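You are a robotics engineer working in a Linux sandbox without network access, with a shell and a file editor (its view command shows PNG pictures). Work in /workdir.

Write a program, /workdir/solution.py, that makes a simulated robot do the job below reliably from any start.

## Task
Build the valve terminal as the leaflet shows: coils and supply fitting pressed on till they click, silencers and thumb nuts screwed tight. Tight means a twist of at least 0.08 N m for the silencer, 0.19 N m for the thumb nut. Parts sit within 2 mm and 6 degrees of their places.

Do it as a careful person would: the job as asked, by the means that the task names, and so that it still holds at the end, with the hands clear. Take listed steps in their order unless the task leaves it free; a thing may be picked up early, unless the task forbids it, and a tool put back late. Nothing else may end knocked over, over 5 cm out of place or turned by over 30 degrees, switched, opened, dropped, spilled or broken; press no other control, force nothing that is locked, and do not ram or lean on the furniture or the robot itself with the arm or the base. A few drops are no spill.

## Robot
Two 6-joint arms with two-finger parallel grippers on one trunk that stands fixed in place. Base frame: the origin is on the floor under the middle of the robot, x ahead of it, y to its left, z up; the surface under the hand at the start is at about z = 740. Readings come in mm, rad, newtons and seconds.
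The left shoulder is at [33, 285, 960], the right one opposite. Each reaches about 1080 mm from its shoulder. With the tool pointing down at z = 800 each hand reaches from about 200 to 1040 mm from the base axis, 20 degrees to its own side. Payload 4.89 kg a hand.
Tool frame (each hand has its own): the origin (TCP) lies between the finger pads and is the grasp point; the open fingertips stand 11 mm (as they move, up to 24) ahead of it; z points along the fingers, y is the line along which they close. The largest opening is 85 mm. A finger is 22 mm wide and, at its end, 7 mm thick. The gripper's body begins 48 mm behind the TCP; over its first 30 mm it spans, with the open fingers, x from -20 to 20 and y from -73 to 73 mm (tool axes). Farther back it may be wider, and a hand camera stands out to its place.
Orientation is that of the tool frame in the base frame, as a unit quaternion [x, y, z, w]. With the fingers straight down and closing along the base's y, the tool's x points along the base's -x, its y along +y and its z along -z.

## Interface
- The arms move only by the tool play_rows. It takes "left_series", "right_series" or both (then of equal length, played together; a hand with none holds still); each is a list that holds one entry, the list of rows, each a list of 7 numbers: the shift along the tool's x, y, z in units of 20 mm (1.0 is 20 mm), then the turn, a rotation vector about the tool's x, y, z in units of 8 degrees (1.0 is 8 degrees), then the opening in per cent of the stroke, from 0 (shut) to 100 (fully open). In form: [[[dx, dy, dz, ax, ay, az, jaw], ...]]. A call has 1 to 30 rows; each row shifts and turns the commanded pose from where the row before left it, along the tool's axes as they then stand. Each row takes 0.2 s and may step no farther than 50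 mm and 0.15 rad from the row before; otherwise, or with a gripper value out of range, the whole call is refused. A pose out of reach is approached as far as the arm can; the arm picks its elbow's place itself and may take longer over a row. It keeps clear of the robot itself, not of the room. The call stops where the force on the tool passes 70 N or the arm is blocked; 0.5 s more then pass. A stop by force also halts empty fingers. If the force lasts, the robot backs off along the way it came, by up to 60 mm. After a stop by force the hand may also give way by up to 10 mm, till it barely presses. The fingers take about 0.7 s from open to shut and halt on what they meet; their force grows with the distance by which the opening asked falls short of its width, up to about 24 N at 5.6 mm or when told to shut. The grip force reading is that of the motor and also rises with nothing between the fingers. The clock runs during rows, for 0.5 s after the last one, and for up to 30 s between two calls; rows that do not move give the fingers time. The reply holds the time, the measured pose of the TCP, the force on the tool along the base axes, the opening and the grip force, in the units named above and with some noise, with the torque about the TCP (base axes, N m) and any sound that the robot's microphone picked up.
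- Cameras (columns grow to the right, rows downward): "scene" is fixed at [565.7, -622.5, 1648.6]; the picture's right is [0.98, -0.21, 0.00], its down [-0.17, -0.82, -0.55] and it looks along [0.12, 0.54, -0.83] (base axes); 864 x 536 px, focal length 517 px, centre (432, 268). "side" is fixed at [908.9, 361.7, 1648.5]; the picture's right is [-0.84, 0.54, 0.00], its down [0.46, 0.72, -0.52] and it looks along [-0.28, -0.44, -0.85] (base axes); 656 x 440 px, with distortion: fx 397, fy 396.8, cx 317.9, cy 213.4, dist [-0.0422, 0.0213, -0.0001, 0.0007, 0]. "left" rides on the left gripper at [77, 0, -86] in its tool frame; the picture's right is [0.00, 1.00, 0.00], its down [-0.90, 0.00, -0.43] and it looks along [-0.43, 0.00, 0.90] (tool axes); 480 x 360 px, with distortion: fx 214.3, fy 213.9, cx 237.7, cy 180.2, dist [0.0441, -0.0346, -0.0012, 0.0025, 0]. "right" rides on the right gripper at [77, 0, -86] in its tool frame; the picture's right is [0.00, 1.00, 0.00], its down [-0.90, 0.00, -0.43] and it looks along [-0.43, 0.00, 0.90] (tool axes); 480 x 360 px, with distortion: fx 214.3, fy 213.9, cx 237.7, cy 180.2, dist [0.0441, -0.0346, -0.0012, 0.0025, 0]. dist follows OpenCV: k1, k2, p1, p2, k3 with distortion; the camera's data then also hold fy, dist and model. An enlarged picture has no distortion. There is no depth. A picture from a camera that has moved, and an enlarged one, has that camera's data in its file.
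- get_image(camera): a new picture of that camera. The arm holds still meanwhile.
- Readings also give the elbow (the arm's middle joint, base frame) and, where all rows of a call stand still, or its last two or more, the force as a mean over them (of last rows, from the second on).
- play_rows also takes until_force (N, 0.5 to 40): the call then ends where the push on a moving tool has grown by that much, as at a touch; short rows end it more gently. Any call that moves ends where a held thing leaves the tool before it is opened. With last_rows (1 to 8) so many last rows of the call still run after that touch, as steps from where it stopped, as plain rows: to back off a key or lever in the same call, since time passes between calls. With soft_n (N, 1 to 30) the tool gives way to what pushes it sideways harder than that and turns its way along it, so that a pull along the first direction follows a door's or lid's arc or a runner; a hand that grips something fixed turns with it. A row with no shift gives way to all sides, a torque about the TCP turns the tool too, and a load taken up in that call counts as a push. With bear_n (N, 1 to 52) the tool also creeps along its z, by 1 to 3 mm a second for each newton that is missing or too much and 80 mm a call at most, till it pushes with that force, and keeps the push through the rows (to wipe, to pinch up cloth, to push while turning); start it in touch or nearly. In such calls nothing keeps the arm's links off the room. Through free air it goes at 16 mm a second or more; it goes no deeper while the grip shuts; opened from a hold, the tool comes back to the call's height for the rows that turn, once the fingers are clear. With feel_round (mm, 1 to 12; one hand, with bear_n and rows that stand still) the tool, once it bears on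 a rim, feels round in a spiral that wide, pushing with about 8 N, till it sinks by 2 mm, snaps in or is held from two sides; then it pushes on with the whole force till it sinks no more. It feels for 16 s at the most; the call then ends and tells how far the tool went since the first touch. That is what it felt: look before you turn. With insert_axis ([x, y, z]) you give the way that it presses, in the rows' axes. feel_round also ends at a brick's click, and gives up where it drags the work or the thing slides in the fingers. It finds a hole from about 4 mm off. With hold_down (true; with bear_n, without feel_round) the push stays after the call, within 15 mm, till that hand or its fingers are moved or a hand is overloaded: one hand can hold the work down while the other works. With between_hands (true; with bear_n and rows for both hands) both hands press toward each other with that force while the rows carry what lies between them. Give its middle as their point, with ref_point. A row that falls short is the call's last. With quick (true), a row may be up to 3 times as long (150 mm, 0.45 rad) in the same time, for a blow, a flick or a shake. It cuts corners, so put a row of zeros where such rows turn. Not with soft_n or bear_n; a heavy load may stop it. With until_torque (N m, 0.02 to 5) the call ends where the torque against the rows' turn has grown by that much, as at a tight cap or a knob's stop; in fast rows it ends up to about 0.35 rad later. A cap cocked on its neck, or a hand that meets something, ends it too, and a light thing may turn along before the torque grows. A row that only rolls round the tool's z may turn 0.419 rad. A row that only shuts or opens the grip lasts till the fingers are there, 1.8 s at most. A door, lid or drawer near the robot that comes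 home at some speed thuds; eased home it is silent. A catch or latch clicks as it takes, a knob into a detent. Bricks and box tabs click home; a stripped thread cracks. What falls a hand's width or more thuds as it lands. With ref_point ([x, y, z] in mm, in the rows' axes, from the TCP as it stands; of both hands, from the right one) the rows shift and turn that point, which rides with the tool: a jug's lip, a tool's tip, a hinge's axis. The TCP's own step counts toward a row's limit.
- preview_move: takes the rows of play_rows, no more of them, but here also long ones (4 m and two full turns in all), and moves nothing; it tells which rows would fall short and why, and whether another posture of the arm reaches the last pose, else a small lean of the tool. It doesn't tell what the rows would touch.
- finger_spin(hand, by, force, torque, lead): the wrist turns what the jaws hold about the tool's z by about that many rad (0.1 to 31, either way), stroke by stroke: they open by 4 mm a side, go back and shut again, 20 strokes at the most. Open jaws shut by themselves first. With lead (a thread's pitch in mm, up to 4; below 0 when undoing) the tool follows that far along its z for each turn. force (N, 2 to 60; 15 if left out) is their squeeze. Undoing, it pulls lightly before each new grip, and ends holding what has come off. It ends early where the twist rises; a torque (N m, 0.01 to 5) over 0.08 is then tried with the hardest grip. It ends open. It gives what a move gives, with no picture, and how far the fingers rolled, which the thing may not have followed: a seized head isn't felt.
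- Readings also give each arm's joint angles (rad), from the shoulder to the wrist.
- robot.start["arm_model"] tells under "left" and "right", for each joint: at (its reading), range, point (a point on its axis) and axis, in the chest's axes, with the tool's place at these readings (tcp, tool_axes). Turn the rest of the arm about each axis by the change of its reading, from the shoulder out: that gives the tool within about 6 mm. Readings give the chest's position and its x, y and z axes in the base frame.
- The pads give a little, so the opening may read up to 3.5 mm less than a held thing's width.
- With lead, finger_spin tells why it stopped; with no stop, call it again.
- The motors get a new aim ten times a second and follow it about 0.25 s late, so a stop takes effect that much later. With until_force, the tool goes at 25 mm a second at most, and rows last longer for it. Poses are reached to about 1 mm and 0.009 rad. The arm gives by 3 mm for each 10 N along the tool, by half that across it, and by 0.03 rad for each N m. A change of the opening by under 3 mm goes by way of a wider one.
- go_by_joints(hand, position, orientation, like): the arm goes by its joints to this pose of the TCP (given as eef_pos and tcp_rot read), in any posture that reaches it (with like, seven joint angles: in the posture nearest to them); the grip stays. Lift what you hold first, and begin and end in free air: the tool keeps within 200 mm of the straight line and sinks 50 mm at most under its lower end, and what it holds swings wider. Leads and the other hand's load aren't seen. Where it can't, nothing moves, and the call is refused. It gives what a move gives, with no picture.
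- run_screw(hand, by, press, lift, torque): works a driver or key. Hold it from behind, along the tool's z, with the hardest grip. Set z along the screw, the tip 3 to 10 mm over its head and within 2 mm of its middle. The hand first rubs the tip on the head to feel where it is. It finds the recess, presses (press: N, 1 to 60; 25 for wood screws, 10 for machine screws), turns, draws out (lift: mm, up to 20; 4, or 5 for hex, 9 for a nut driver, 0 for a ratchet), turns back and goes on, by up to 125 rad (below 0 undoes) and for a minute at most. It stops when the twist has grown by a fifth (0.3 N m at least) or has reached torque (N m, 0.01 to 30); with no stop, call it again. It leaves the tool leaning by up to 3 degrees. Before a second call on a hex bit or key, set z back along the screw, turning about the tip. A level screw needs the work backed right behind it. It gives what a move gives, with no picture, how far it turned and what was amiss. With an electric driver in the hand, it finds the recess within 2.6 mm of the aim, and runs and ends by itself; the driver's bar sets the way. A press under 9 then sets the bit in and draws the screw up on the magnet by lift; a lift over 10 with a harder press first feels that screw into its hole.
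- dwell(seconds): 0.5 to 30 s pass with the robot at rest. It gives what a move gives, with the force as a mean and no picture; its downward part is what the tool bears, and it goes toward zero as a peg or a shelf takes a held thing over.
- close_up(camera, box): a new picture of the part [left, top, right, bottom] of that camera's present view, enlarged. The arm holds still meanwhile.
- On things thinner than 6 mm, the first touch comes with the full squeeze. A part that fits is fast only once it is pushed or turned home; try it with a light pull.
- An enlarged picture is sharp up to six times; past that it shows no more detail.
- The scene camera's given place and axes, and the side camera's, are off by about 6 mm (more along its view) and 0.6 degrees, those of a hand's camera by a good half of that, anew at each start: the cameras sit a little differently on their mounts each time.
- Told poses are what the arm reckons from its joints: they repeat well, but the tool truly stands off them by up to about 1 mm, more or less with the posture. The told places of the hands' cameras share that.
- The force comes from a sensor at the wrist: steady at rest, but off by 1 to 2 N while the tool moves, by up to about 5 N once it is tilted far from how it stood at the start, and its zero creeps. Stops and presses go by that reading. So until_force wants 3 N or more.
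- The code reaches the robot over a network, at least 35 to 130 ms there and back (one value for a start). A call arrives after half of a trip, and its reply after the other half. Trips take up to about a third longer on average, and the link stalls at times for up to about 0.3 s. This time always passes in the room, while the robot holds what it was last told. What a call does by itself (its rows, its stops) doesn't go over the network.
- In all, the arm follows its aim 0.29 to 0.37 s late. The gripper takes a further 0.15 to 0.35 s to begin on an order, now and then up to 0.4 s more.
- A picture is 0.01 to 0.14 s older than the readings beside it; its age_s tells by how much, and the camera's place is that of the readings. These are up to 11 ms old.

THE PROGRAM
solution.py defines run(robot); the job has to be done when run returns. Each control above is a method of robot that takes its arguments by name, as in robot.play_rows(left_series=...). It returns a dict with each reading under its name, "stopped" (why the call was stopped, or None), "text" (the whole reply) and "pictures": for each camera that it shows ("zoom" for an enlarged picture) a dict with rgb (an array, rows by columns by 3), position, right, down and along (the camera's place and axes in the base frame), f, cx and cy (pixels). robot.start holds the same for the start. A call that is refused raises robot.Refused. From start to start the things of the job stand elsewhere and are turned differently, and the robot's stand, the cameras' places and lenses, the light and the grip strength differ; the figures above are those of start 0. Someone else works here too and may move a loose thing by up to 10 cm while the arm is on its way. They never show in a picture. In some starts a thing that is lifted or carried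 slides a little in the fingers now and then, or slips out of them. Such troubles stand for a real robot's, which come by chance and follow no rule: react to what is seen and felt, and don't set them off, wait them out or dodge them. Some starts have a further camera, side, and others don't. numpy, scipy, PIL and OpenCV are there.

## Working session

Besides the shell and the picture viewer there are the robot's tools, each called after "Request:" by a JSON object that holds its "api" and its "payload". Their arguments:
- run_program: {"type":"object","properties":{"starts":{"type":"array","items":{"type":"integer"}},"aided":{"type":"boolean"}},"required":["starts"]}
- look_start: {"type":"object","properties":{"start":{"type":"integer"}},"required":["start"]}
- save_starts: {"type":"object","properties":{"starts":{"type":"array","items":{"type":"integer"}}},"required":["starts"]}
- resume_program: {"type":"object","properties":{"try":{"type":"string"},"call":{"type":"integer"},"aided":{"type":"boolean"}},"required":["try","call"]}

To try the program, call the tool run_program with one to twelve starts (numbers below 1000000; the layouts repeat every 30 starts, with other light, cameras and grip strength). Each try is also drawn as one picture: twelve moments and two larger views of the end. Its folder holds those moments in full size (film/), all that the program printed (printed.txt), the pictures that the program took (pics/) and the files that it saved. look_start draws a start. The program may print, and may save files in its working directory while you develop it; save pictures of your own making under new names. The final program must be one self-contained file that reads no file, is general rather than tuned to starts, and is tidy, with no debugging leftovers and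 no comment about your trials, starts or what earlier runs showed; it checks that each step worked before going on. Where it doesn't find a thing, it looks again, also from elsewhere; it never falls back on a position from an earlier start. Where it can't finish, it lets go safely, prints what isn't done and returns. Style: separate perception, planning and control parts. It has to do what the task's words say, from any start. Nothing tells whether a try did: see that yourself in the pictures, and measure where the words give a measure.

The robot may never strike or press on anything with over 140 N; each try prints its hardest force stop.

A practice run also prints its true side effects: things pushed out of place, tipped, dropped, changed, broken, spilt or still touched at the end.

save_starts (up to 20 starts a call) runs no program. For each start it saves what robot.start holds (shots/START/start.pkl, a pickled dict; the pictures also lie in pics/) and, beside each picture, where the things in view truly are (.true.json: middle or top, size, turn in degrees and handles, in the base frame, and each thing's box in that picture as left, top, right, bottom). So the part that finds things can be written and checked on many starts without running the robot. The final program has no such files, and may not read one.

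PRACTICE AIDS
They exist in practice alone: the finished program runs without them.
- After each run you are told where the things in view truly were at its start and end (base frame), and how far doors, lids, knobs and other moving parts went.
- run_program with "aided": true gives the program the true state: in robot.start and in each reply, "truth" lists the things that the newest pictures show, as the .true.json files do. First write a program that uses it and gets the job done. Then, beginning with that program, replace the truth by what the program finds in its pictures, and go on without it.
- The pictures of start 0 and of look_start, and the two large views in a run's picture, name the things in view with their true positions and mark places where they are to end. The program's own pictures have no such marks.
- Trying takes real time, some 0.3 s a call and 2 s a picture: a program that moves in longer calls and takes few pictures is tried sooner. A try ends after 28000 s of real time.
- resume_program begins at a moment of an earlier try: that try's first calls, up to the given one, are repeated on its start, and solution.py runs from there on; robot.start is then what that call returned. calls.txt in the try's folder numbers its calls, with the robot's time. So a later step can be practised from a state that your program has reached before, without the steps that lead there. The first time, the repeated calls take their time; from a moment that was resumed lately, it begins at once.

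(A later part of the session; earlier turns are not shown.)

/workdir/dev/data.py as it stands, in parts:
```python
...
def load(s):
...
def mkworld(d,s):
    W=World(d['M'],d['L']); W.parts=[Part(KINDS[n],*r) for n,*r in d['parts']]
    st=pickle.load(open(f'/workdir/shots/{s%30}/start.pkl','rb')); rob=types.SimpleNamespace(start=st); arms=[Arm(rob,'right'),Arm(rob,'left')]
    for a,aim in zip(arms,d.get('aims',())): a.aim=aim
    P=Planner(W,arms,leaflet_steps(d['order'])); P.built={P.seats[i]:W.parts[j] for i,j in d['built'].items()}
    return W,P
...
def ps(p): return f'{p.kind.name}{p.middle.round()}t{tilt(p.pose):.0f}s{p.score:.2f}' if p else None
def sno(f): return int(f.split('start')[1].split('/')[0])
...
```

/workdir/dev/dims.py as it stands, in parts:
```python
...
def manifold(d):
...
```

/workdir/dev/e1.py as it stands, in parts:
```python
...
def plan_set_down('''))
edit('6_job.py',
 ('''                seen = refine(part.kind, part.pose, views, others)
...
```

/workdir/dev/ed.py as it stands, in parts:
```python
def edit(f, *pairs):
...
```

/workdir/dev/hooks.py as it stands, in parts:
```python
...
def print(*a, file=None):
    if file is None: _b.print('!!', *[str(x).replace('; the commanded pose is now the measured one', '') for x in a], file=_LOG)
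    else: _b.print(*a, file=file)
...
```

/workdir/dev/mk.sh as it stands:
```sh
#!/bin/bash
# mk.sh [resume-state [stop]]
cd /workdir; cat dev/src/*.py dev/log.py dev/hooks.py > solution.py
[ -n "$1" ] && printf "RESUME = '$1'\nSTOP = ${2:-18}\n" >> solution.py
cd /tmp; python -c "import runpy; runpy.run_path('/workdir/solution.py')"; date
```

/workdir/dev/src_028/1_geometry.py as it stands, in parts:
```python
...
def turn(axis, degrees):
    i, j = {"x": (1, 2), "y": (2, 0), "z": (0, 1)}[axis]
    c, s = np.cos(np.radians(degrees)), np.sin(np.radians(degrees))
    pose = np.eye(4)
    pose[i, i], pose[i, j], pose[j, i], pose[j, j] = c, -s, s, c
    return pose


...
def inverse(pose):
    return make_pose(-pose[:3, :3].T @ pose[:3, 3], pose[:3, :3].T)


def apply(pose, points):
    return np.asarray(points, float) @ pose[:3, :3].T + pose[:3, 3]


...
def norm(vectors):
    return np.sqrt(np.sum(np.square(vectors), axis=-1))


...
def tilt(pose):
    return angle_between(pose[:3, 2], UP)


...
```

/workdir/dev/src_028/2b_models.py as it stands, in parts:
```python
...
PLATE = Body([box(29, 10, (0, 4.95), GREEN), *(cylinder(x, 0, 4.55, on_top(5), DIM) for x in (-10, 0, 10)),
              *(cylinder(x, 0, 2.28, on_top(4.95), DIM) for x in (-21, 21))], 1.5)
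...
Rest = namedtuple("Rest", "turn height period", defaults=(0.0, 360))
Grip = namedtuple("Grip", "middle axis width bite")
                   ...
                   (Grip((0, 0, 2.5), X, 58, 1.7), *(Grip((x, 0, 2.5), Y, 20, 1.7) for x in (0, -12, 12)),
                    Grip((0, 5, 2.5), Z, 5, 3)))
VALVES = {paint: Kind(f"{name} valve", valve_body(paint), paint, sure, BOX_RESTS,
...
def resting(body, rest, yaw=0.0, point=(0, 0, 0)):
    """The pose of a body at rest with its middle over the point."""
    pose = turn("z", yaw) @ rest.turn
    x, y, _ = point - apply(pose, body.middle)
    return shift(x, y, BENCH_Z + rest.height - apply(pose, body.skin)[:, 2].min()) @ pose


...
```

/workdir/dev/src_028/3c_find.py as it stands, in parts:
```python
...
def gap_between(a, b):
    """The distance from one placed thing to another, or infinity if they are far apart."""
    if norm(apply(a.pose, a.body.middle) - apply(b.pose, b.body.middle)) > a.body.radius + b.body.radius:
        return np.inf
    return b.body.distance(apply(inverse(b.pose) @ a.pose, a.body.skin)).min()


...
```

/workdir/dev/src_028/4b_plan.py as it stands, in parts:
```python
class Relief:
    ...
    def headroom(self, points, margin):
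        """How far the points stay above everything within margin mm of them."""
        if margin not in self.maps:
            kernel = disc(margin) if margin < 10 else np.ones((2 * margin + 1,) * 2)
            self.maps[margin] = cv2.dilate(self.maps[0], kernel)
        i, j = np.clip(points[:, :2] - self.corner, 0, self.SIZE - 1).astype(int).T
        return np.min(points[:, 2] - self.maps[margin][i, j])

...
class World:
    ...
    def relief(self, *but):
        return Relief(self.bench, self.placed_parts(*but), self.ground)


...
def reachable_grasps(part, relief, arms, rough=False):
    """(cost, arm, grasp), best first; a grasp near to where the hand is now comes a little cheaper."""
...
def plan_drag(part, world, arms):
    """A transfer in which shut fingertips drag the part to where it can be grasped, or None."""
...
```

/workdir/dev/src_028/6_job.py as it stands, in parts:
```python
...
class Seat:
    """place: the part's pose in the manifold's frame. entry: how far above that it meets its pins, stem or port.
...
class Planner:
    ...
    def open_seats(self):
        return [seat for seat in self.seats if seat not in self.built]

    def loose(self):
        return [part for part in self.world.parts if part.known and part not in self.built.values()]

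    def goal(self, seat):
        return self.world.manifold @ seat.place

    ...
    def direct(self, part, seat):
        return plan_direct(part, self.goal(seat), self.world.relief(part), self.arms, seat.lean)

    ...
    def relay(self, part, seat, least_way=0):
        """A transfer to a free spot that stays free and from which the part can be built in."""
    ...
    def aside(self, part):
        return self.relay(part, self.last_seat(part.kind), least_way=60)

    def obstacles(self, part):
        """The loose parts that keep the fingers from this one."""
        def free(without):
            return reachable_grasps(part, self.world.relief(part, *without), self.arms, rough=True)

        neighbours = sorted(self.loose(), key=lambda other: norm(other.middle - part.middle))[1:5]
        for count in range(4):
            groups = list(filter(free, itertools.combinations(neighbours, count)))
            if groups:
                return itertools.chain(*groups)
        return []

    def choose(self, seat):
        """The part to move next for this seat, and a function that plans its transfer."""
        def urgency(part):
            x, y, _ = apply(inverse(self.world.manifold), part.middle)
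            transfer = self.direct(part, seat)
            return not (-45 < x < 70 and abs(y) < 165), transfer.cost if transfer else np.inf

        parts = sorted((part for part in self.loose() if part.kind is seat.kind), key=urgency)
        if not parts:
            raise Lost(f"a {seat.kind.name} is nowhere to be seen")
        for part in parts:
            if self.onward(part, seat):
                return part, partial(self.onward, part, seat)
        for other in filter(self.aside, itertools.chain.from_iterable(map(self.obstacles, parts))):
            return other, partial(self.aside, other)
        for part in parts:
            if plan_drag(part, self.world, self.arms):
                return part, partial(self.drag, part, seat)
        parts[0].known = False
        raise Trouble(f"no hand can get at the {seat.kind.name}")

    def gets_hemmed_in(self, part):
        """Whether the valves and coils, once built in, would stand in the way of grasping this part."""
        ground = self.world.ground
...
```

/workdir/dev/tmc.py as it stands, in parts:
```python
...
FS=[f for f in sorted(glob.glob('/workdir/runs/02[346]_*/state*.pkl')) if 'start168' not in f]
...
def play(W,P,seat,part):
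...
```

```bash
cd /workdir/dev; cat src/3c_find.py
```

```text
# Shares of an outline that have to be found.
SURE, LIKELY, POSSIBLE = 0.6, 0.45, 0.3

Spot = namedtuple("Spot", "size view pixel point")


@dataclass(eq=False)
class Part:
    """known: the pose holds; otherwise it is only where the part last was. seated: it is built in.
    fast: it is clicked or screwed in, or lies under a later part."""
    kind: Kind
    pose: np.ndarray
    score: float = 0.0
    known: bool = True
    fast: bool = False
    seated: bool = False

    @property
    def sure(self):
        return self.score > self.kind.sure

    @property
    def merit(self):
        """The score, less a little for poses that show no more than the part's plain sides."""
        return self.score + 0.04 * self.pose[2, 2]

    def update(self, seen):
        self.pose, self.score, self.known, self.seated = seen.pose, seen.score, True, False

    @property
    def placed(self):
        return Placed(self.kind.body, self.pose)

    @property
    def middle(self):
        return apply(self.pose, self.kind.body.middle)

    def hides(self, points, eye):
        rays = unit(points - eye) @ self.pose[:3, :3]
        return np.isfinite(self.kind.body.cast(apply(inverse(self.pose), eye), rays, -4)[0]).all()


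def disc(radius):
    size = 2 * max(1, round(radius)) + 1
    return cv2.getStructuringElement(cv2.MORPH_ELLIPSE, (size, size))


def gradients(colours):
    """The contrast at each pixel and the direction, from 0 to pi, across its edge."""
    dx, dy = (cv2.Sobel(colours, -1, *order, scale=0.25) for order in ((1, 0), (0, 1)))
    xx, yy, xy = (np.mean(a * b, axis=2) for a, b in ((dx, dx), (dy, dy), (dx, dy)))
    return np.sqrt(xx + yy), np.arctan2(2 * xy, xx - yy) / 2 % np.pi


@lru_cache(maxsize=4)
def template(body, eye):
    """Some points of the outline between unlike paints."""
    outline = body.outline(np.array(eye))
    chosen = np.flatnonzero(outline.behind != outline.ahead)
    return Outline(*(a[chosen[::1 + len(chosen) // 120]] for a in outline))


class Patch:
    """The piece of a view round a point, at grain mm a pixel, made ready for trying many poses."""

    DIRECTIONS = 16

    def __init__(self, view, point, radius, grain=1.0):
        self.view, self.maps = view, {}
        self.zoom, self.side = apply(inverse(view.pose), point)[2] / view.f / grain, int(2 * radius / grain)
        self.origin = self.side / 2 - self.zoom * view.project(point)
        matrix, size = np.c_[self.zoom * np.eye(2), self.origin], (self.side, self.side)
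        colours = cv2.GaussianBlur(view.colours, (0, 0), 0.3 / self.zoom)
        colours = cv2.warpAffine(colours, matrix, size, borderMode=cv2.BORDER_REPLICATE)
        self.unseen = cv2.warpAffine(np.ones(view.size[::-1], np.uint8), matrix, size) == 0
        contrast, self.direction = gradients(colours)
        self.strength, self.likes = edge_strength(contrast), likeness(colours)

    def blind_to(self, things):
        """The patch with the edges of these things wiped out."""
        for body, pose in things:
            points = apply(pose, body.outline(apply(inverse(pose), self.view.eye)).points)
            for pixel in np.round(self.view.project(points) * self.zoom + self.origin).astype(int).tolist():
                cv2.circle(self.strength, pixel, 2, 0, -1)
        return self

    def suitability(self, behind, ahead, direction):
        """How well each pixel, or one close to it, suits an edge of that direction between these paints."""
        if (behind, ahead, direction) not in self.maps:
            angle = 2 * np.pi * direction / self.DIRECTIONS
            step = np.round(1.8 * np.array([np.sin(angle), np.cos(angle)])).astype(int)
            suits = agreement(lambda paints, side: np.roll(self.likes[paints[0]], -side * step, (0, 1)).reshape(1, -1),
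                              np.array([behind]), np.array([ahead])).reshape(self.strength.shape)
            value = np.float32(self.strength * suits * ramp(np.abs(np.cos(self.direction - float(angle))), 0.85, 0.96))
            spread = np.maximum(cv2.dilate(value, np.ones((3, 3))), 0.8 * cv2.dilate(value, disc(2)))
            spread[self.unseen] = 0.3
            self.maps[behind, ahead, direction] = spread
        return self.maps[behind, ahead, direction]

    def best_shift(self, body, pose, shifts):
        """The score and the pose for the one of the shifts that suits the picture best."""
        view = self.view
        outline = template(body, tuple(np.round(apply(inverse(pose), view.eye))))
        points = apply(pose, outline.points)
        pixels = view.project(points)
        across = view.project(points + 0.1 * outline.sideways @ pose[:3, :3].T) - pixels
        direction = np.round(np.arctan2(across[:, 1], across[:, 0]) * self.DIRECTIONS / (2 * np.pi)) % self.DIRECTIONS
        places = np.round(pixels * self.zoom + self.origin).astype(int) @ (1, self.side)
        slides = (view.project(points.mean(0) + shifts) - view.project(points.mean(0))) * self.zoom
        slides = np.round(slides).astype(int) @ (1, self.side)
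        sorts = np.c_[outline.behind, outline.ahead, direction].astype(int).tolist()
        scores = sum(self.suitability(*sort).take(place + slides, mode="clip") for sort, place in zip(sorts, places))
        return scores.max() / len(places), shift(*shifts[scores.argmax()]) @ pose


def bench_under(manifold):
    return shift(*manifold[:2, 3], BENCH_Z) @ turn("z", heading(manifold[:3, 0]))


def fit_leaflet(view, guesses):
    """The best fit near the guessed poses, with its score. The shadow under the sheet looks much like its edge."""
    return max((fit(LEAFLET, shift(x) @ pose, [view], reaches=(8, 5, 3)) for pose in guesses for x in (-8, 0, 8, 16)),
               key=lambda result: result[1])


def find_leaflet(view, bench):
    """The pose of the leaflet behind the manifold, or None."""
    middle = bench @ shift(200, 0, 1)
    patch = Patch(view, apply(middle @ LEAFLET_LEAN, LEAFLET.middle), 600, 2.0)
    shifts = grid(np.arange(-10, 11, 5), np.arange(-30, 31, 5), [0])
    tries = [patch.best_shift(LEAFLET, middle @ shift(x, y) @ turn("z", yaw) @ LEAFLET_LEAN, shifts)
             for x, y, yaw in grid(range(-50, 51, 25), range(-120, 121, 60), range(-15, 16, 3))]
    pose, score = fit_leaflet(view, [pose for _, pose in sorted(tries, key=lambda t: -t[0])[:3]])
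    return pose if score > LIKELY else None


def read_valve_order(views, leaflet):
    """The valves' paints from station 1 on, from a view of each of the two panels; None if they aren't clear."""
    offsets, scores = grid(np.arange(-15, 16, 1.5), np.arange(-15, 16, 1.5), [0]), Counter()
    for view, places in zip(views, LEAFLET_VALVES):
        middles = (np.c_[places, np.zeros(4)][:, None] + offsets).reshape(-1, 1, 3)
        pixels = view.project(apply(leaflet, middles + grid(range(-3, 4), range(-2, 3), [0])))
        likes = likeness(cv2.remap(view.colours, np.float32(pixels), None, cv2.INTER_LINEAR))
        likes = likes.mean(2).reshape(len(likes), 4, len(offsets))
        for order in set(itertools.permutations((BLUE, BLUE, RED, GOLD))):
            scores[order] += likes[order, range(4)].sum(0).max()
    (order, best), (_, second) = scores.most_common(2)
    return order if best > second + 0.4 else None


def best_views(views, spot, count=3):
    """The nearest views of the spot, from the camera that saw it."""
    showing = [view for view in views
               if view.camera is spot.view.camera and view.shows(spot.point[None], border=-10)[0]]
    return sorted(showing, key=lambda view: norm(spot.point - view.eye))[:count]


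def in_sight(part, views, others):
    """The shares of the part that the views show, added up."""
    return sum(view.shows(apply(part.pose, part.kind.body.skin[::5]), others).mean() for view in views)


def settled(part, eye):
    """The pose, on the same line of sight, in which the part lies level, and on the bench if it is close to it.
    None if the part is far from level."""
    body, middle = part.kind.body, part.middle
    pose = variants(part.kind, part.pose)[0]
    axis = np.abs(pose[2, :3]).argmax()
    up = pose[:3, axis] * np.sign(pose[2, axis])
    pose = swing(up, UP, middle) @ pose
    gap = apply(pose, body.skin)[:, 2].min() - BENCH_Z
    if angle_between(up, UP) > 25:
        return None
    return pose if abs(gap) > 8 else shift(*(middle - eye) * gap / (eye - middle)[2]) @ pose


def gap_between(a, b):
    """The distance from one placed thing to another, or infinity if they are far apart."""
    if norm(apply(a.pose, a.body.middle) - apply(b.pose, b.body.middle)) > a.body.radius + b.body.radius:
        return np.inf
    return b.body.distance(apply(inverse(b.pose) @ a.pose, a.body.skin)).min()


def floats(thing, others):
    """From 0 for a thing that touches the bench or one of the others to 1 for one that plainly hangs in the air."""
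    gap = apply(thing.pose, thing.body.skin)[:, 2].min() - BENCH_Z
    for other in others:
        gap = min(gap, gap_between(thing, other)) if gap > 3 else gap
    return ramp(gap, 3, 7)


def share_found(body, pose, views, others, choose):
    """The share that is found of the points which choose picks from an outline."""
    hits = [np.zeros(1)]
    for view in views:
        outline = visible_outline(view, body, pose, others)
        chosen = choose(outline)
        if chosen.sum() > 2:
            hits.append(on_edge(view, match_edges(view, Outline(*(a[chosen] for a in outline)), pose, 1), pose))
    return np.concatenate(hits).mean()


def true_way_up(nut, views, others):
    """A thumb nut looks much alike either way up, but the rim of its hub shows only when it is upside down."""
    turned = Part(THUMB_NUTS, nut.pose @ shift(0, 0, 9) @ turn("y", 180) @ shift(0, 0, -9))
    flat = settled(turned, views[0].eye)
    turned.pose, turned.score = fit(NUT, turned.pose if flat is None else flat, views, others=others)
    upright, inverted = sorted((nut, turned), key=lambda part: tilt(part.pose))
    hub = share_found(NUT, inverted.pose, views, others, lambda outline: np.abs(norm(outline.points[:, :2]) - 6) < 1)
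    return inverted if inverted.score + 2 * hub > upright.score + 0.2 else upright


def refine(kind, pose, views, others, reaches=(4, 2, 1, 0.6)):
    """The part as it fits best near that pose: flat on the bench, as level as it is, or else tipped.
    Any two long lines suit the bar's sides, so its ends have to show as well; and many a corner suits a nut
    that stands on its rim, so that counts for less."""
    def fitted(start, slack, steps):
        there, score = fit(kind.body, start, views, slack, steps, others)
        if kind is CLAMP_BAR:
            ends = share_found(BAR, there, views, others, lambda outline: np.abs(outline.sideways[:, 1]) > 0.5)
            score = (score + ends) / 2
        if kind is THUMB_NUTS:
            score *= 0.8 + 0.2 * ramp(abs(there[2, 2]), 0.5, 0.95)
        return Part(kind, there, score * (1 - 0.2 * floats(Placed(kind.body, there), others)))

    level = fitted(pose, FLAT, reaches)
    if level.score < 0.15:
        return level
    small, one_eyed = kind.body.radius < 28, all(norm(view.eye - views[0].eye) < 20 for view in views)
    tipped = fitted(level.pose, FREE, reaches)
    sunk = apply(tipped.pose, kind.body.skin)[:, 2].min() < BENCH_Z - 3
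    choices = [(0.0, level), (-1.0 if sunk else -0.08 if small and one_eyed else 0.02, tipped)]
    plainer = [(0.08 if small else 0.0, settled(tipped, views[0].eye))]
    across = tipped.pose[:3, 0]
    if kind is CLAMP_BAR and abs(across[2]) < 0.35 and not sunk:
        plainer.append((0.1, swing(across, across * (1, 1, 0), tipped.middle) @ tipped.pose))
    choices += [(favour, fitted(plain, FLAT, reaches[-3:])) for favour, plain in plainer if plain is not None]
    _, part = max(choices, key=lambda choice: choice[0] + choice[1].score)
    if kind is THUMB_NUTS and abs(part.pose[2, 2]) > 0.9:
        part = true_way_up(part, views, others)
    part.score *= min(1.0, in_sight(part, views, others) / 0.6)
    return part


def verify(kind, pose, views, others):
    """Like refine, for a part that should be just there: looks wider only if it doesn't show."""
    close = Part(kind, *fit(kind.body, pose, views, FLAT, (2, 1, 0.6), others))
    return close if close.sure else max(close, refine(kind, pose, views, others), key=lambda part: part.score)


def matching_poses(patch, body, frame, rest):
    """(score, pose), best first, for the body lying in that way on the frame's xy plane and covering its origin."""
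    centred = rest.turn @ shift(*-body.middle)
    x, y, _ = np.abs(apply(centred, body.corners)).max(0) + 6
    shifts = grid(np.arange(-x, x, 2.5), np.arange(-y, y, 2.5), [0])
    spins = [frame @ turn("z", yaw) for yaw in spaced(0, rest.period, np.degrees(5 / body.radius))]
    return sorted((patch.best_shift(body, spun @ centred, shifts @ spun[:3, :3].T) for spun in spins),
                  key=lambda match: -match[0])


def paint_amounts(spot):
    return (Patch(spot.view, spot.point, 18).likes > 0.5).sum((1, 2))


def recognise(spot, views, kinds, others):
    """The part at rest on the bench that best explains the spot, or None."""
    amounts, views, best = paint_amounts(spot), best_views(views, spot), None
    for kind in sorted(kinds, key=lambda k: (k.paint == METAL, -amounts[k.paint], k.body.radius)):
        if amounts[kind.paint] < 25:
            continue
        body = kind.body
        patch = Patch(spot.view, spot.point, 2 * body.radius + 15)
        for rest in kind.rests:
            point = spot.view.at_height(spot.pixel, apply(resting(body, rest), body.middle)[2])[0]
            for score, pose in matching_poses(patch, body, shift(*point), rest)[:2]:
                if score > max(0.35, best.score - 0.15 if best else 0):
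                    part = refine(kind, pose, views, others)
                    best = part if not best or part.merit > best.merit + 0.01 else best
            if best and best.score > best.kind.sure + 0.18:
                break
        if best and best.sure:
            break
    return best


def aspects(kind):
    """Ways of lying that together show the part from every side that can face up."""
    for pitch in range(0, round(max(tilt(rest.turn) for rest in kind.rests)) + 19, 18):
        for spin in spaced(0, kind.rests[0].period, 20 / max(np.sin(np.radians(pitch)), 0.01)) if pitch <= 180 else ():
            rest = Rest(turn("y", pitch) @ turn("z", spin - 10))
            if np.ptp(apply(rest.turn, kind.body.corners)[:, 2]) < 150:
                yield rest


def recognise_tumbled(spot, views, kind, others):
    """The part, turned in any way and at any height, that best explains the spot in two views, or None."""
    body, toward = kind.body, unit(spot.view.eye - spot.point)
    second = [view for view in best_views(views, spot) if view is not spot.view]
    if not second:
        return None
    twins = [thing for thing in others if thing.body is body]
    patch, check = (Patch(view, spot.point, 2 * body.radius + 30).blind_to(twins) for view in (spot.view, second[0]))
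    frame, depths = shift(*spot.point) @ swing(UP, toward), np.outer(np.arange(-30, 60, 3), toward)
    matches = sorted((match for rest in aspects(kind) for match in matching_poses(patch, body, frame, rest)[:3]),
                     key=lambda match: -match[0])[:60]
    checked = sorted(((score, *check.best_shift(body, pose, depths)) for score, pose in matches),
                     key=lambda match: -match[0] - match[1])[:8]
    parts = [refine(kind, fit(body, pose, views, FREE, (5, 3), others)[0], views, others) for _, _, pose in checked]
    return max((part for part in parts if not clashes(part, others, spot.view.eye)),
               key=lambda part: part.merit, default=None)


def silhouette(view, things):
    mask = np.zeros(view.size[::-1], np.uint8)
    for body, pose in things:
        for low, high in zip(body.low - 1.5, body.high + 1.5):
            points = apply(pose, grid(*(np.linspace(a, b, 2 + int((b - a) / 40)) for a, b in zip(low, high))))
            points = points[apply(inverse(view.pose), points)[:, 2] > 20]
            if len(points) > 2:
                cv2.fillConvexPoly(mask, cv2.convexHull(np.int32(np.round(view.project(points)))), 1)
    return cv2.dilate(mask, disc(2)) > 0


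def pixels_per_mm(view):
    return view.f / norm(view.at_height(view.size / 2, BENCH_Z)[0] - view.eye)


def spots_in(view, mask, smallest, things=()):
    """The middles of the mask's patches, each with a point a little above the bench or the things."""
    scale, spots = pixels_per_mm(view), []
    depth = cv2.distanceTransform(np.pad(mask, 1), cv2.DIST_L2, 3)[1:-1, 1:-1].copy() / np.float32(scale)
    while depth.max() > smallest:
        _, size, _, pixel = cv2.minMaxLoc(depth)
        cv2.circle(depth, pixel, round(24 * scale), 0, -1)
        ray = unit(view.at_height(pixel, BENCH_Z) - view.eye)
        surface = max(BENCH_Z, view.eye[2] + ray[0, 2] * first_hits(view.eye, ray, things)[0][0])
        point = view.at_height(pixel, surface + 10)
        if view.shows(point)[0]:
            spots.append(Spot(size, view, np.array(pixel, float), point[0]))
    return spots


def bench_spots(view, things):
    """Spots amid edges that belong to none of the things."""
    scale = pixels_per_mm(view)
    contrast, _ = gradients(cv2.GaussianBlur(view.colours, (0, 0), 0.5 * scale))
    edges = (contrast * max(1, scale / 1.5) > 0.05) & ~silhouette(view, things)
    return spots_in(view, cv2.morphologyEx(np.uint8(edges), cv2.MORPH_CLOSE, disc(9 * scale)), 3)


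def miscoloured_spots(view, things):
    """Spots where the things don't show the paint that they have there."""
    rows, columns = np.mgrid[:view.size[1]:2, :view.size[0]:2]
    rays = unit(view.at_height(np.c_[columns.ravel(), rows.ravel()], BENCH_Z) - view.eye)
    paint = np.reshape([first_hits(view.eye, some, things)[1] for some in np.split(rays, len(rows))], rows.shape)
    odd = (likeness(view.colours)[paint % VAGUE, rows, columns] < 0.3) & (paint != VAGUE)
    odd = cv2.morphologyEx(np.uint8(odd), cv2.MORPH_OPEN, np.ones((2, 2)))
    odd = cv2.resize(cv2.morphologyEx(odd, cv2.MORPH_CLOSE, disc(2)), tuple(view.size), interpolation=cv2.INTER_NEAREST)
    return spots_in(view, odd, 2.2, things)


def worthwhile(spots, bench):
    """Those of the spots that lie in the work area, the largest first."""
    return sorted((spot for spot in spots if WORK_AREA.distance(apply(inverse(bench), [spot.point]))[0] < 0),
                  key=lambda spot: -spot.size)


def clashes(part, things, eye):
    """Whether the sighting lies inside the bench or the things, or is one of them seen at a wrong distance."""
    body, sight = part.kind.body, unit(part.middle - eye)
    skin = apply(raised(part.pose, 2), 0.6 * body.skin + 0.4 * body.middle)
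    offsets = [apply(thing.pose, body.middle) - part.middle for thing in things if thing.body is body]
    return (skin[:, 2].min() < BENCH_Z - 1 or any(norm(np.cross(offset, sight)) < 8 for offset in offsets) or
            any(np.mean(thing.body.distance(apply(inverse(thing.pose), skin)) < 0) > 0.3 for thing in things))


def find_parts(views, wanted, known, bench):
    """Looks on the bench for the wanted kinds (one entry for each part) where the known things don't explain the
    views. Returns the best sightings, no more of a kind than are wanted."""
    kinds, counts, sightings, found = {kind.name: kind for kind in wanted}, Counter(k.name for k in wanted), [], []
    for spot in worthwhile([spot for view in views for spot in bench_spots(view, known)], bench):
        eye, sure = spot.view.eye, [part for part in found if part.sure]
        margin = 0.08 if spot.size > 6 else 0.0
        open_names = counts - Counter(part.kind.name for part in found if part.score > part.kind.sure + margin)
        covering = [part for part, _ in sightings if part.hides(spot.point[None], eye)]
        if not open_names or len(covering) > 2 or any(part in sure for part in covering):
            continue
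        seen = recognise(spot, views, [kinds[name] for name in open_names], known + [part.placed for part in sure])
        if seen and seen.score > LIKELY:
            sightings, found = sorted([*sightings, (seen, eye)], key=lambda s: s[0].kind.sure - s[0].score), []
            for part, eye in sightings:
                if (sum(other.kind is part.kind for other in found) < counts[part.kind.name] and
                        not clashes(part, known + [other.placed for other in found], eye)):
                    found.append(part)
    return found


def find_stray(views, kind, guesses, known, bench):
    """The likeliest sighting of a part: at one of the guessed poses, at rest on the bench, or lying on or against
    the known things."""
    def sightings():
        yield from (refine(kind, pose, views, known, (6, 4, 2, 1, 0.6)) for pose in guesses)
        yield from find_parts(views, [kind], known, bench)
        plain = [thing for thing in known if thing.body is not LEAFLET]
        spots = [spot for view in views for spot in bench_spots(view, known) + miscoloured_spots(view, plain)]
        spots = [spot for spot in worthwhile(spots, bench) if paint_amounts(spot)[kind.paint] >= 15]
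        yield from (recognise_tumbled(spot, views, kind, known) for spot in spots[:5])

    best = Part(kind, guesses[0])
    for seen in sightings() if views else ():
        if seen and seen.score > best.score and not clashes(seen, known, views[0].eye):
            best = seen
        if best.score > kind.sure + 0.05:
            break
    return best


def measure_hold(body, hold, view):
    """The pose of a held part in the tool's frame, and whether that can be relied on. Its depth is left as it was
    unless it has plainly slid, which it doesn't do into the hand. Of a faint part the picture tells only how far it
    has moved across the sight, and of the bar nothing along its length."""
    views, reaches = [view.from_the_hand()], (3, 1.5, 0.8, 0.5)
    steady, steady_score = fit(body, hold, views, (3, 1, 0.1, 0.02, 0.02, 0.03), reaches)
    guesses = [shift(x, 0, z) @ turn("y", pitch) @ hold for x, z in ((0, 0), (5, 0), (-5, 0), (0, 5))
               for pitch in (0, -12, 12)]
    slides = (fit(body, guess, views, (8, 1, 4, 0.03, 0.3, 0.05), (5, *reaches)) for guess in guesses)
    slid, slid_score = max(((pose, score) for pose, score in slides if (pose @ inverse(hold))[2, 3] > -3),
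                           key=lambda result: result[1], default=(hold, 0.0))
    lead = max(0.1 - 0.06 * norm(apply(steady, body.middle) - apply(hold, body.middle)), -0.01)
    pose, score = (slid, slid_score) if slid_score > steady_score + lead else (steady, steady_score)
    if body is BAR:
        pose = pose @ shift(0, apply(inverse(pose), hold[:3, 3])[1])
    if score > SURE + 0.05:
        return pose, True
    before, after = apply(hold, body.middle), apply(pose, body.middle)
    if score > POSSIBLE and norm(np.cross(after - before, unit(before - views[0].eye))) > 1.6:
        return pose, False
    return fit(body, hold, views, (1, 0.5, 0.01, 0.001, 0.001, 0.03), reaches)[0], True
```

```bash
cd /workdir/dev; cat > t181.py <<'E'
from data import *
import time
def world181():
    for f in sorted(glob.glob('/workdir/runs/026_start121/state*.pkl')):
        st=pickle.load(open(f,'rb'))
        if len(st['built'])==6: break
    W,P=mkworld(st,121)
    seat=P.open_seats()[0]; part=[p for p in P.loose() if p.kind is seat.kind][0]
    part.pose=resting(PLATE,Rest(turn('x',90)),78,(669,-31,0))
    return W,P,seat,part,f
if __name__=='__main__':
    W,P,seat,part,f=world181()
    print(f,[ps(p) for p in P.loose()])
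    valve=sorted(P.loose(),key=lambda o:norm(o.middle-part.middle))[1]
    print('direct',P.direct(part,seat)); 
    G=reachable_grasps(part,W.relief(part),P.arms,True); print(len(G),[(round(c),g.width,round(tilt(g.tool))) for c,a,g in G[:5]])
    G=reachable_grasps(part,W.relief(part,valve),P.arms,True); print(len(G),[(round(c),g.width,round(tilt(g.tool))) for c,a,g in G[:5]])
    print('relay',bool(P.relay(part,seat)))
    print('obst',[ps(o) for o in P.obstacles(part)])
    print('aside',bool(P.aside(valve)), len(reachable_grasps(valve,W.relief(valve),P.arms,True)))
    print('drag',bool(plan_drag(part,W,P.arms)))
E
export OMP_NUM_THREADS=1 OPENBLAS_NUM_THREADS=1; timeout 500 python -u t181.py
```

```text
/workdir/runs/026_start121/state213.pkl ['seal plate[669. -31. 750.]t90s0.91', 'blue valve[865. 180. 760.]t0s0.76', 'red valve[859. 273. 760.]t1s0.77', 'gold valve[834.  12. 759.]t0s0.83', 'blue valve[640. -68. 759.]t0s0.64', 'coil[ 837. -354.  754.]t0s0.89', 'coil[ 540. -384.  754.]t0s0.89', 'coil[ 655. -356.  754.]t0s0.89', 'coil[ 840. -284.  754.]t0s0.66', 'clamp bar[561. -65. 743.]t0s0.93', 'thumb nut[ 826. -208.  747.]t0s0.92', 'thumb nut[ 831. -121.  747.]t0s0.86']
direct None
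0 []
0 []
relay False
obst []
aside True 578
drag False
```

```bash
cd /workdir/dev; pkill -f tmc.py; cat > tmc2.py <<'E'
from tmc import *
def case(seed):
    g=np.random.default_rng(seed)
    while 1:
        f=g.choice(FS); st=pickle.load(open(f,'rb'))
        if len(st['built'])<18 and all(p[3] for p in st['parts']): break
    W,P=mkworld(st,sno(f)); seat=P.open_seats()[0]; L=[p for p in P.loose() if p.kind is seat.kind]; part=L[g.integers(len(L))]
    for p in L:
        if p is not part: p.kind=p.kind._replace(sure=p.kind.sure+1e-9); P.seats.append(Seat(p.kind,seat.place,0,0,seat.lean))
    k=part.kind; rests=[r for r in k.rests if not r.height and round(tilt(r.turn))%90==0]; R=W.relief(part); a=part.middle; b=P.goal(seat)[:3,3]
    while 1:
        pt=b+(a-b)*g.random()*.5+g.normal(0,35,3)
        pose=resting(k.body,rests[g.integers(len(rests))],g.random()*360,pt)
        if R.headroom(apply(pose,k.body.skin),1)>-.5 and R.headroom(apply(pose,k.body.skin),8)<-.5 and apply(inverse(W.bench),pt)[0]>-215: break
    part.pose=pose
    return W,P,seat,part
if __name__=='__main__':
    C=Counter()
    seeds=range(int(sys.argv[1]),int(sys.argv[2])) if sys.argv[1]!='l' else map(int,sys.argv[2:])
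    for seed in seeds:
        W,P,seat,part=case(seed); t=time.time(); d=f'{seed} {part.kind.name} M{W.manifold[:2,3].round()} at{apply(inverse(W.bench),part.middle)[:2].round()} t{tilt(part.pose):.0f} b{len(P.built)}'
        r=play(W,P,seat,part); C[r[-4:] if r[-4:].isupper() else len(r.split())]+=1
        if len(r.split())>4 or r[-4:].isupper() or sys.argv[1]=='l': print(d,r,f'{time.time()-t:.0f}s',flush=True)
    print(dict(C))
E
export OMP_NUM_THREADS=1 OPENBLAS_NUM_THREADS=1; (timeout 560 python -u tmc2.py 0 70 > mc1.txt 2>&1 & timeout 560 python -u tmc2.py 70 140 > mc2.txt 2>&1; wait); cat mc1.txt mc2.txt
```

```text
19 thumb nut M[822.  94.] at[ 80. -37.] t90 b16 NONE 3s
{2: 24, 1: 21, 3: 8, 0: 16, 'NONE': 1}
```

```bash
cd /workdir/dev; cat > e.py <<'E'
from ed import edit
edit('2b_models.py', ("""                    Grip((0, 5, 2.5), Z, 5, 3)))""", """                    *(Grip((x, 5, 2.5), Z, 5, 3) for x in (0, -20, 20))))"""))
edit('6_job.py',
("""    def obstacles(self, part):
""", """    def neighbours(self, part):
        return sorted(self.loose(), key=lambda other: norm(other.middle - part.middle))[1:5]

    def obstacles(self, part):
"""),
("""        neighbours = sorted(self.loose(), key=lambda other: norm(other.middle - part.middle))[1:5]
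        for count in range(4):
            groups = list(filter(free, itertools.combinations(neighbours, count)))
""", """        for count in range(4):
            groups = list(filter(free, itertools.combinations(self.neighbours(part), count)))
"""),
("""                return part, partial(self.drag, part, seat)
""", """                return part, partial(self.drag, part, seat)
        for part in parts:
            for other in self.neighbours(part):
                if gap_between(part.placed, other.placed) < 20 and self.aside(other):
                    return other, partial(self.aside, other)
"""))
E
python e.py; cat >> t181.py <<'E'
    from tmc import play
    print(play(W,P,seat,part))
    W,P,seat,part,f=world181(); valve=sorted(P.loose(),key=lambda o:norm(o.middle-part.middle))[1]; valve.known=False
    T=plan_drag(part,W,P.arms); print('drag w/o valve', T and (T.target-part.pose)[:3,3])
E
export OMP_NUM_THREADS=1 OPENBLAS_NUM_THREADS=1; timeout 500 python -u t181.py
```

```text
/workdir/runs/026_start121/state213.pkl ['seal plate[669. -31. 750.]t90s0.91', 'blue valve[865. 180. 760.]t0s0.76', 'red valve[859. 273. 760.]t1s0.77', 'gold valve[834.  12. 759.]t0s0.83', 'blue valve[640. -68. 759.]t0s0.64', 'coil[ 837. -354.  754.]t0s0.89', 'coil[ 540. -384.  754.]t0s0.89', 'coil[ 655. -356.  754.]t0s0.89', 'coil[ 840. -284.  754.]t0s0.66', 'clamp bar[561. -65. 743.]t0s0.93', 'thumb nut[ 826. -208.  747.]t0s0.92', 'thumb nut[ 831. -121.  747.]t0s0.86']
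direct None
0 []
44 [(66, 5, 150), (69, 5, 150), (70, 5, 150), (71, 5, 150), (75, 5, 160)]
relay False
obst ['blue valve[640. -68. 759.]t0s0.64']
aside True 578
drag False
(blue valve)lt0 lt90 lt42 
drag w/o valve [-30.     0.06   0.  ]
```

```bash
cd /workdir; dev/mk.sh
```

```text
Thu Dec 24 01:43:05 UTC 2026
```

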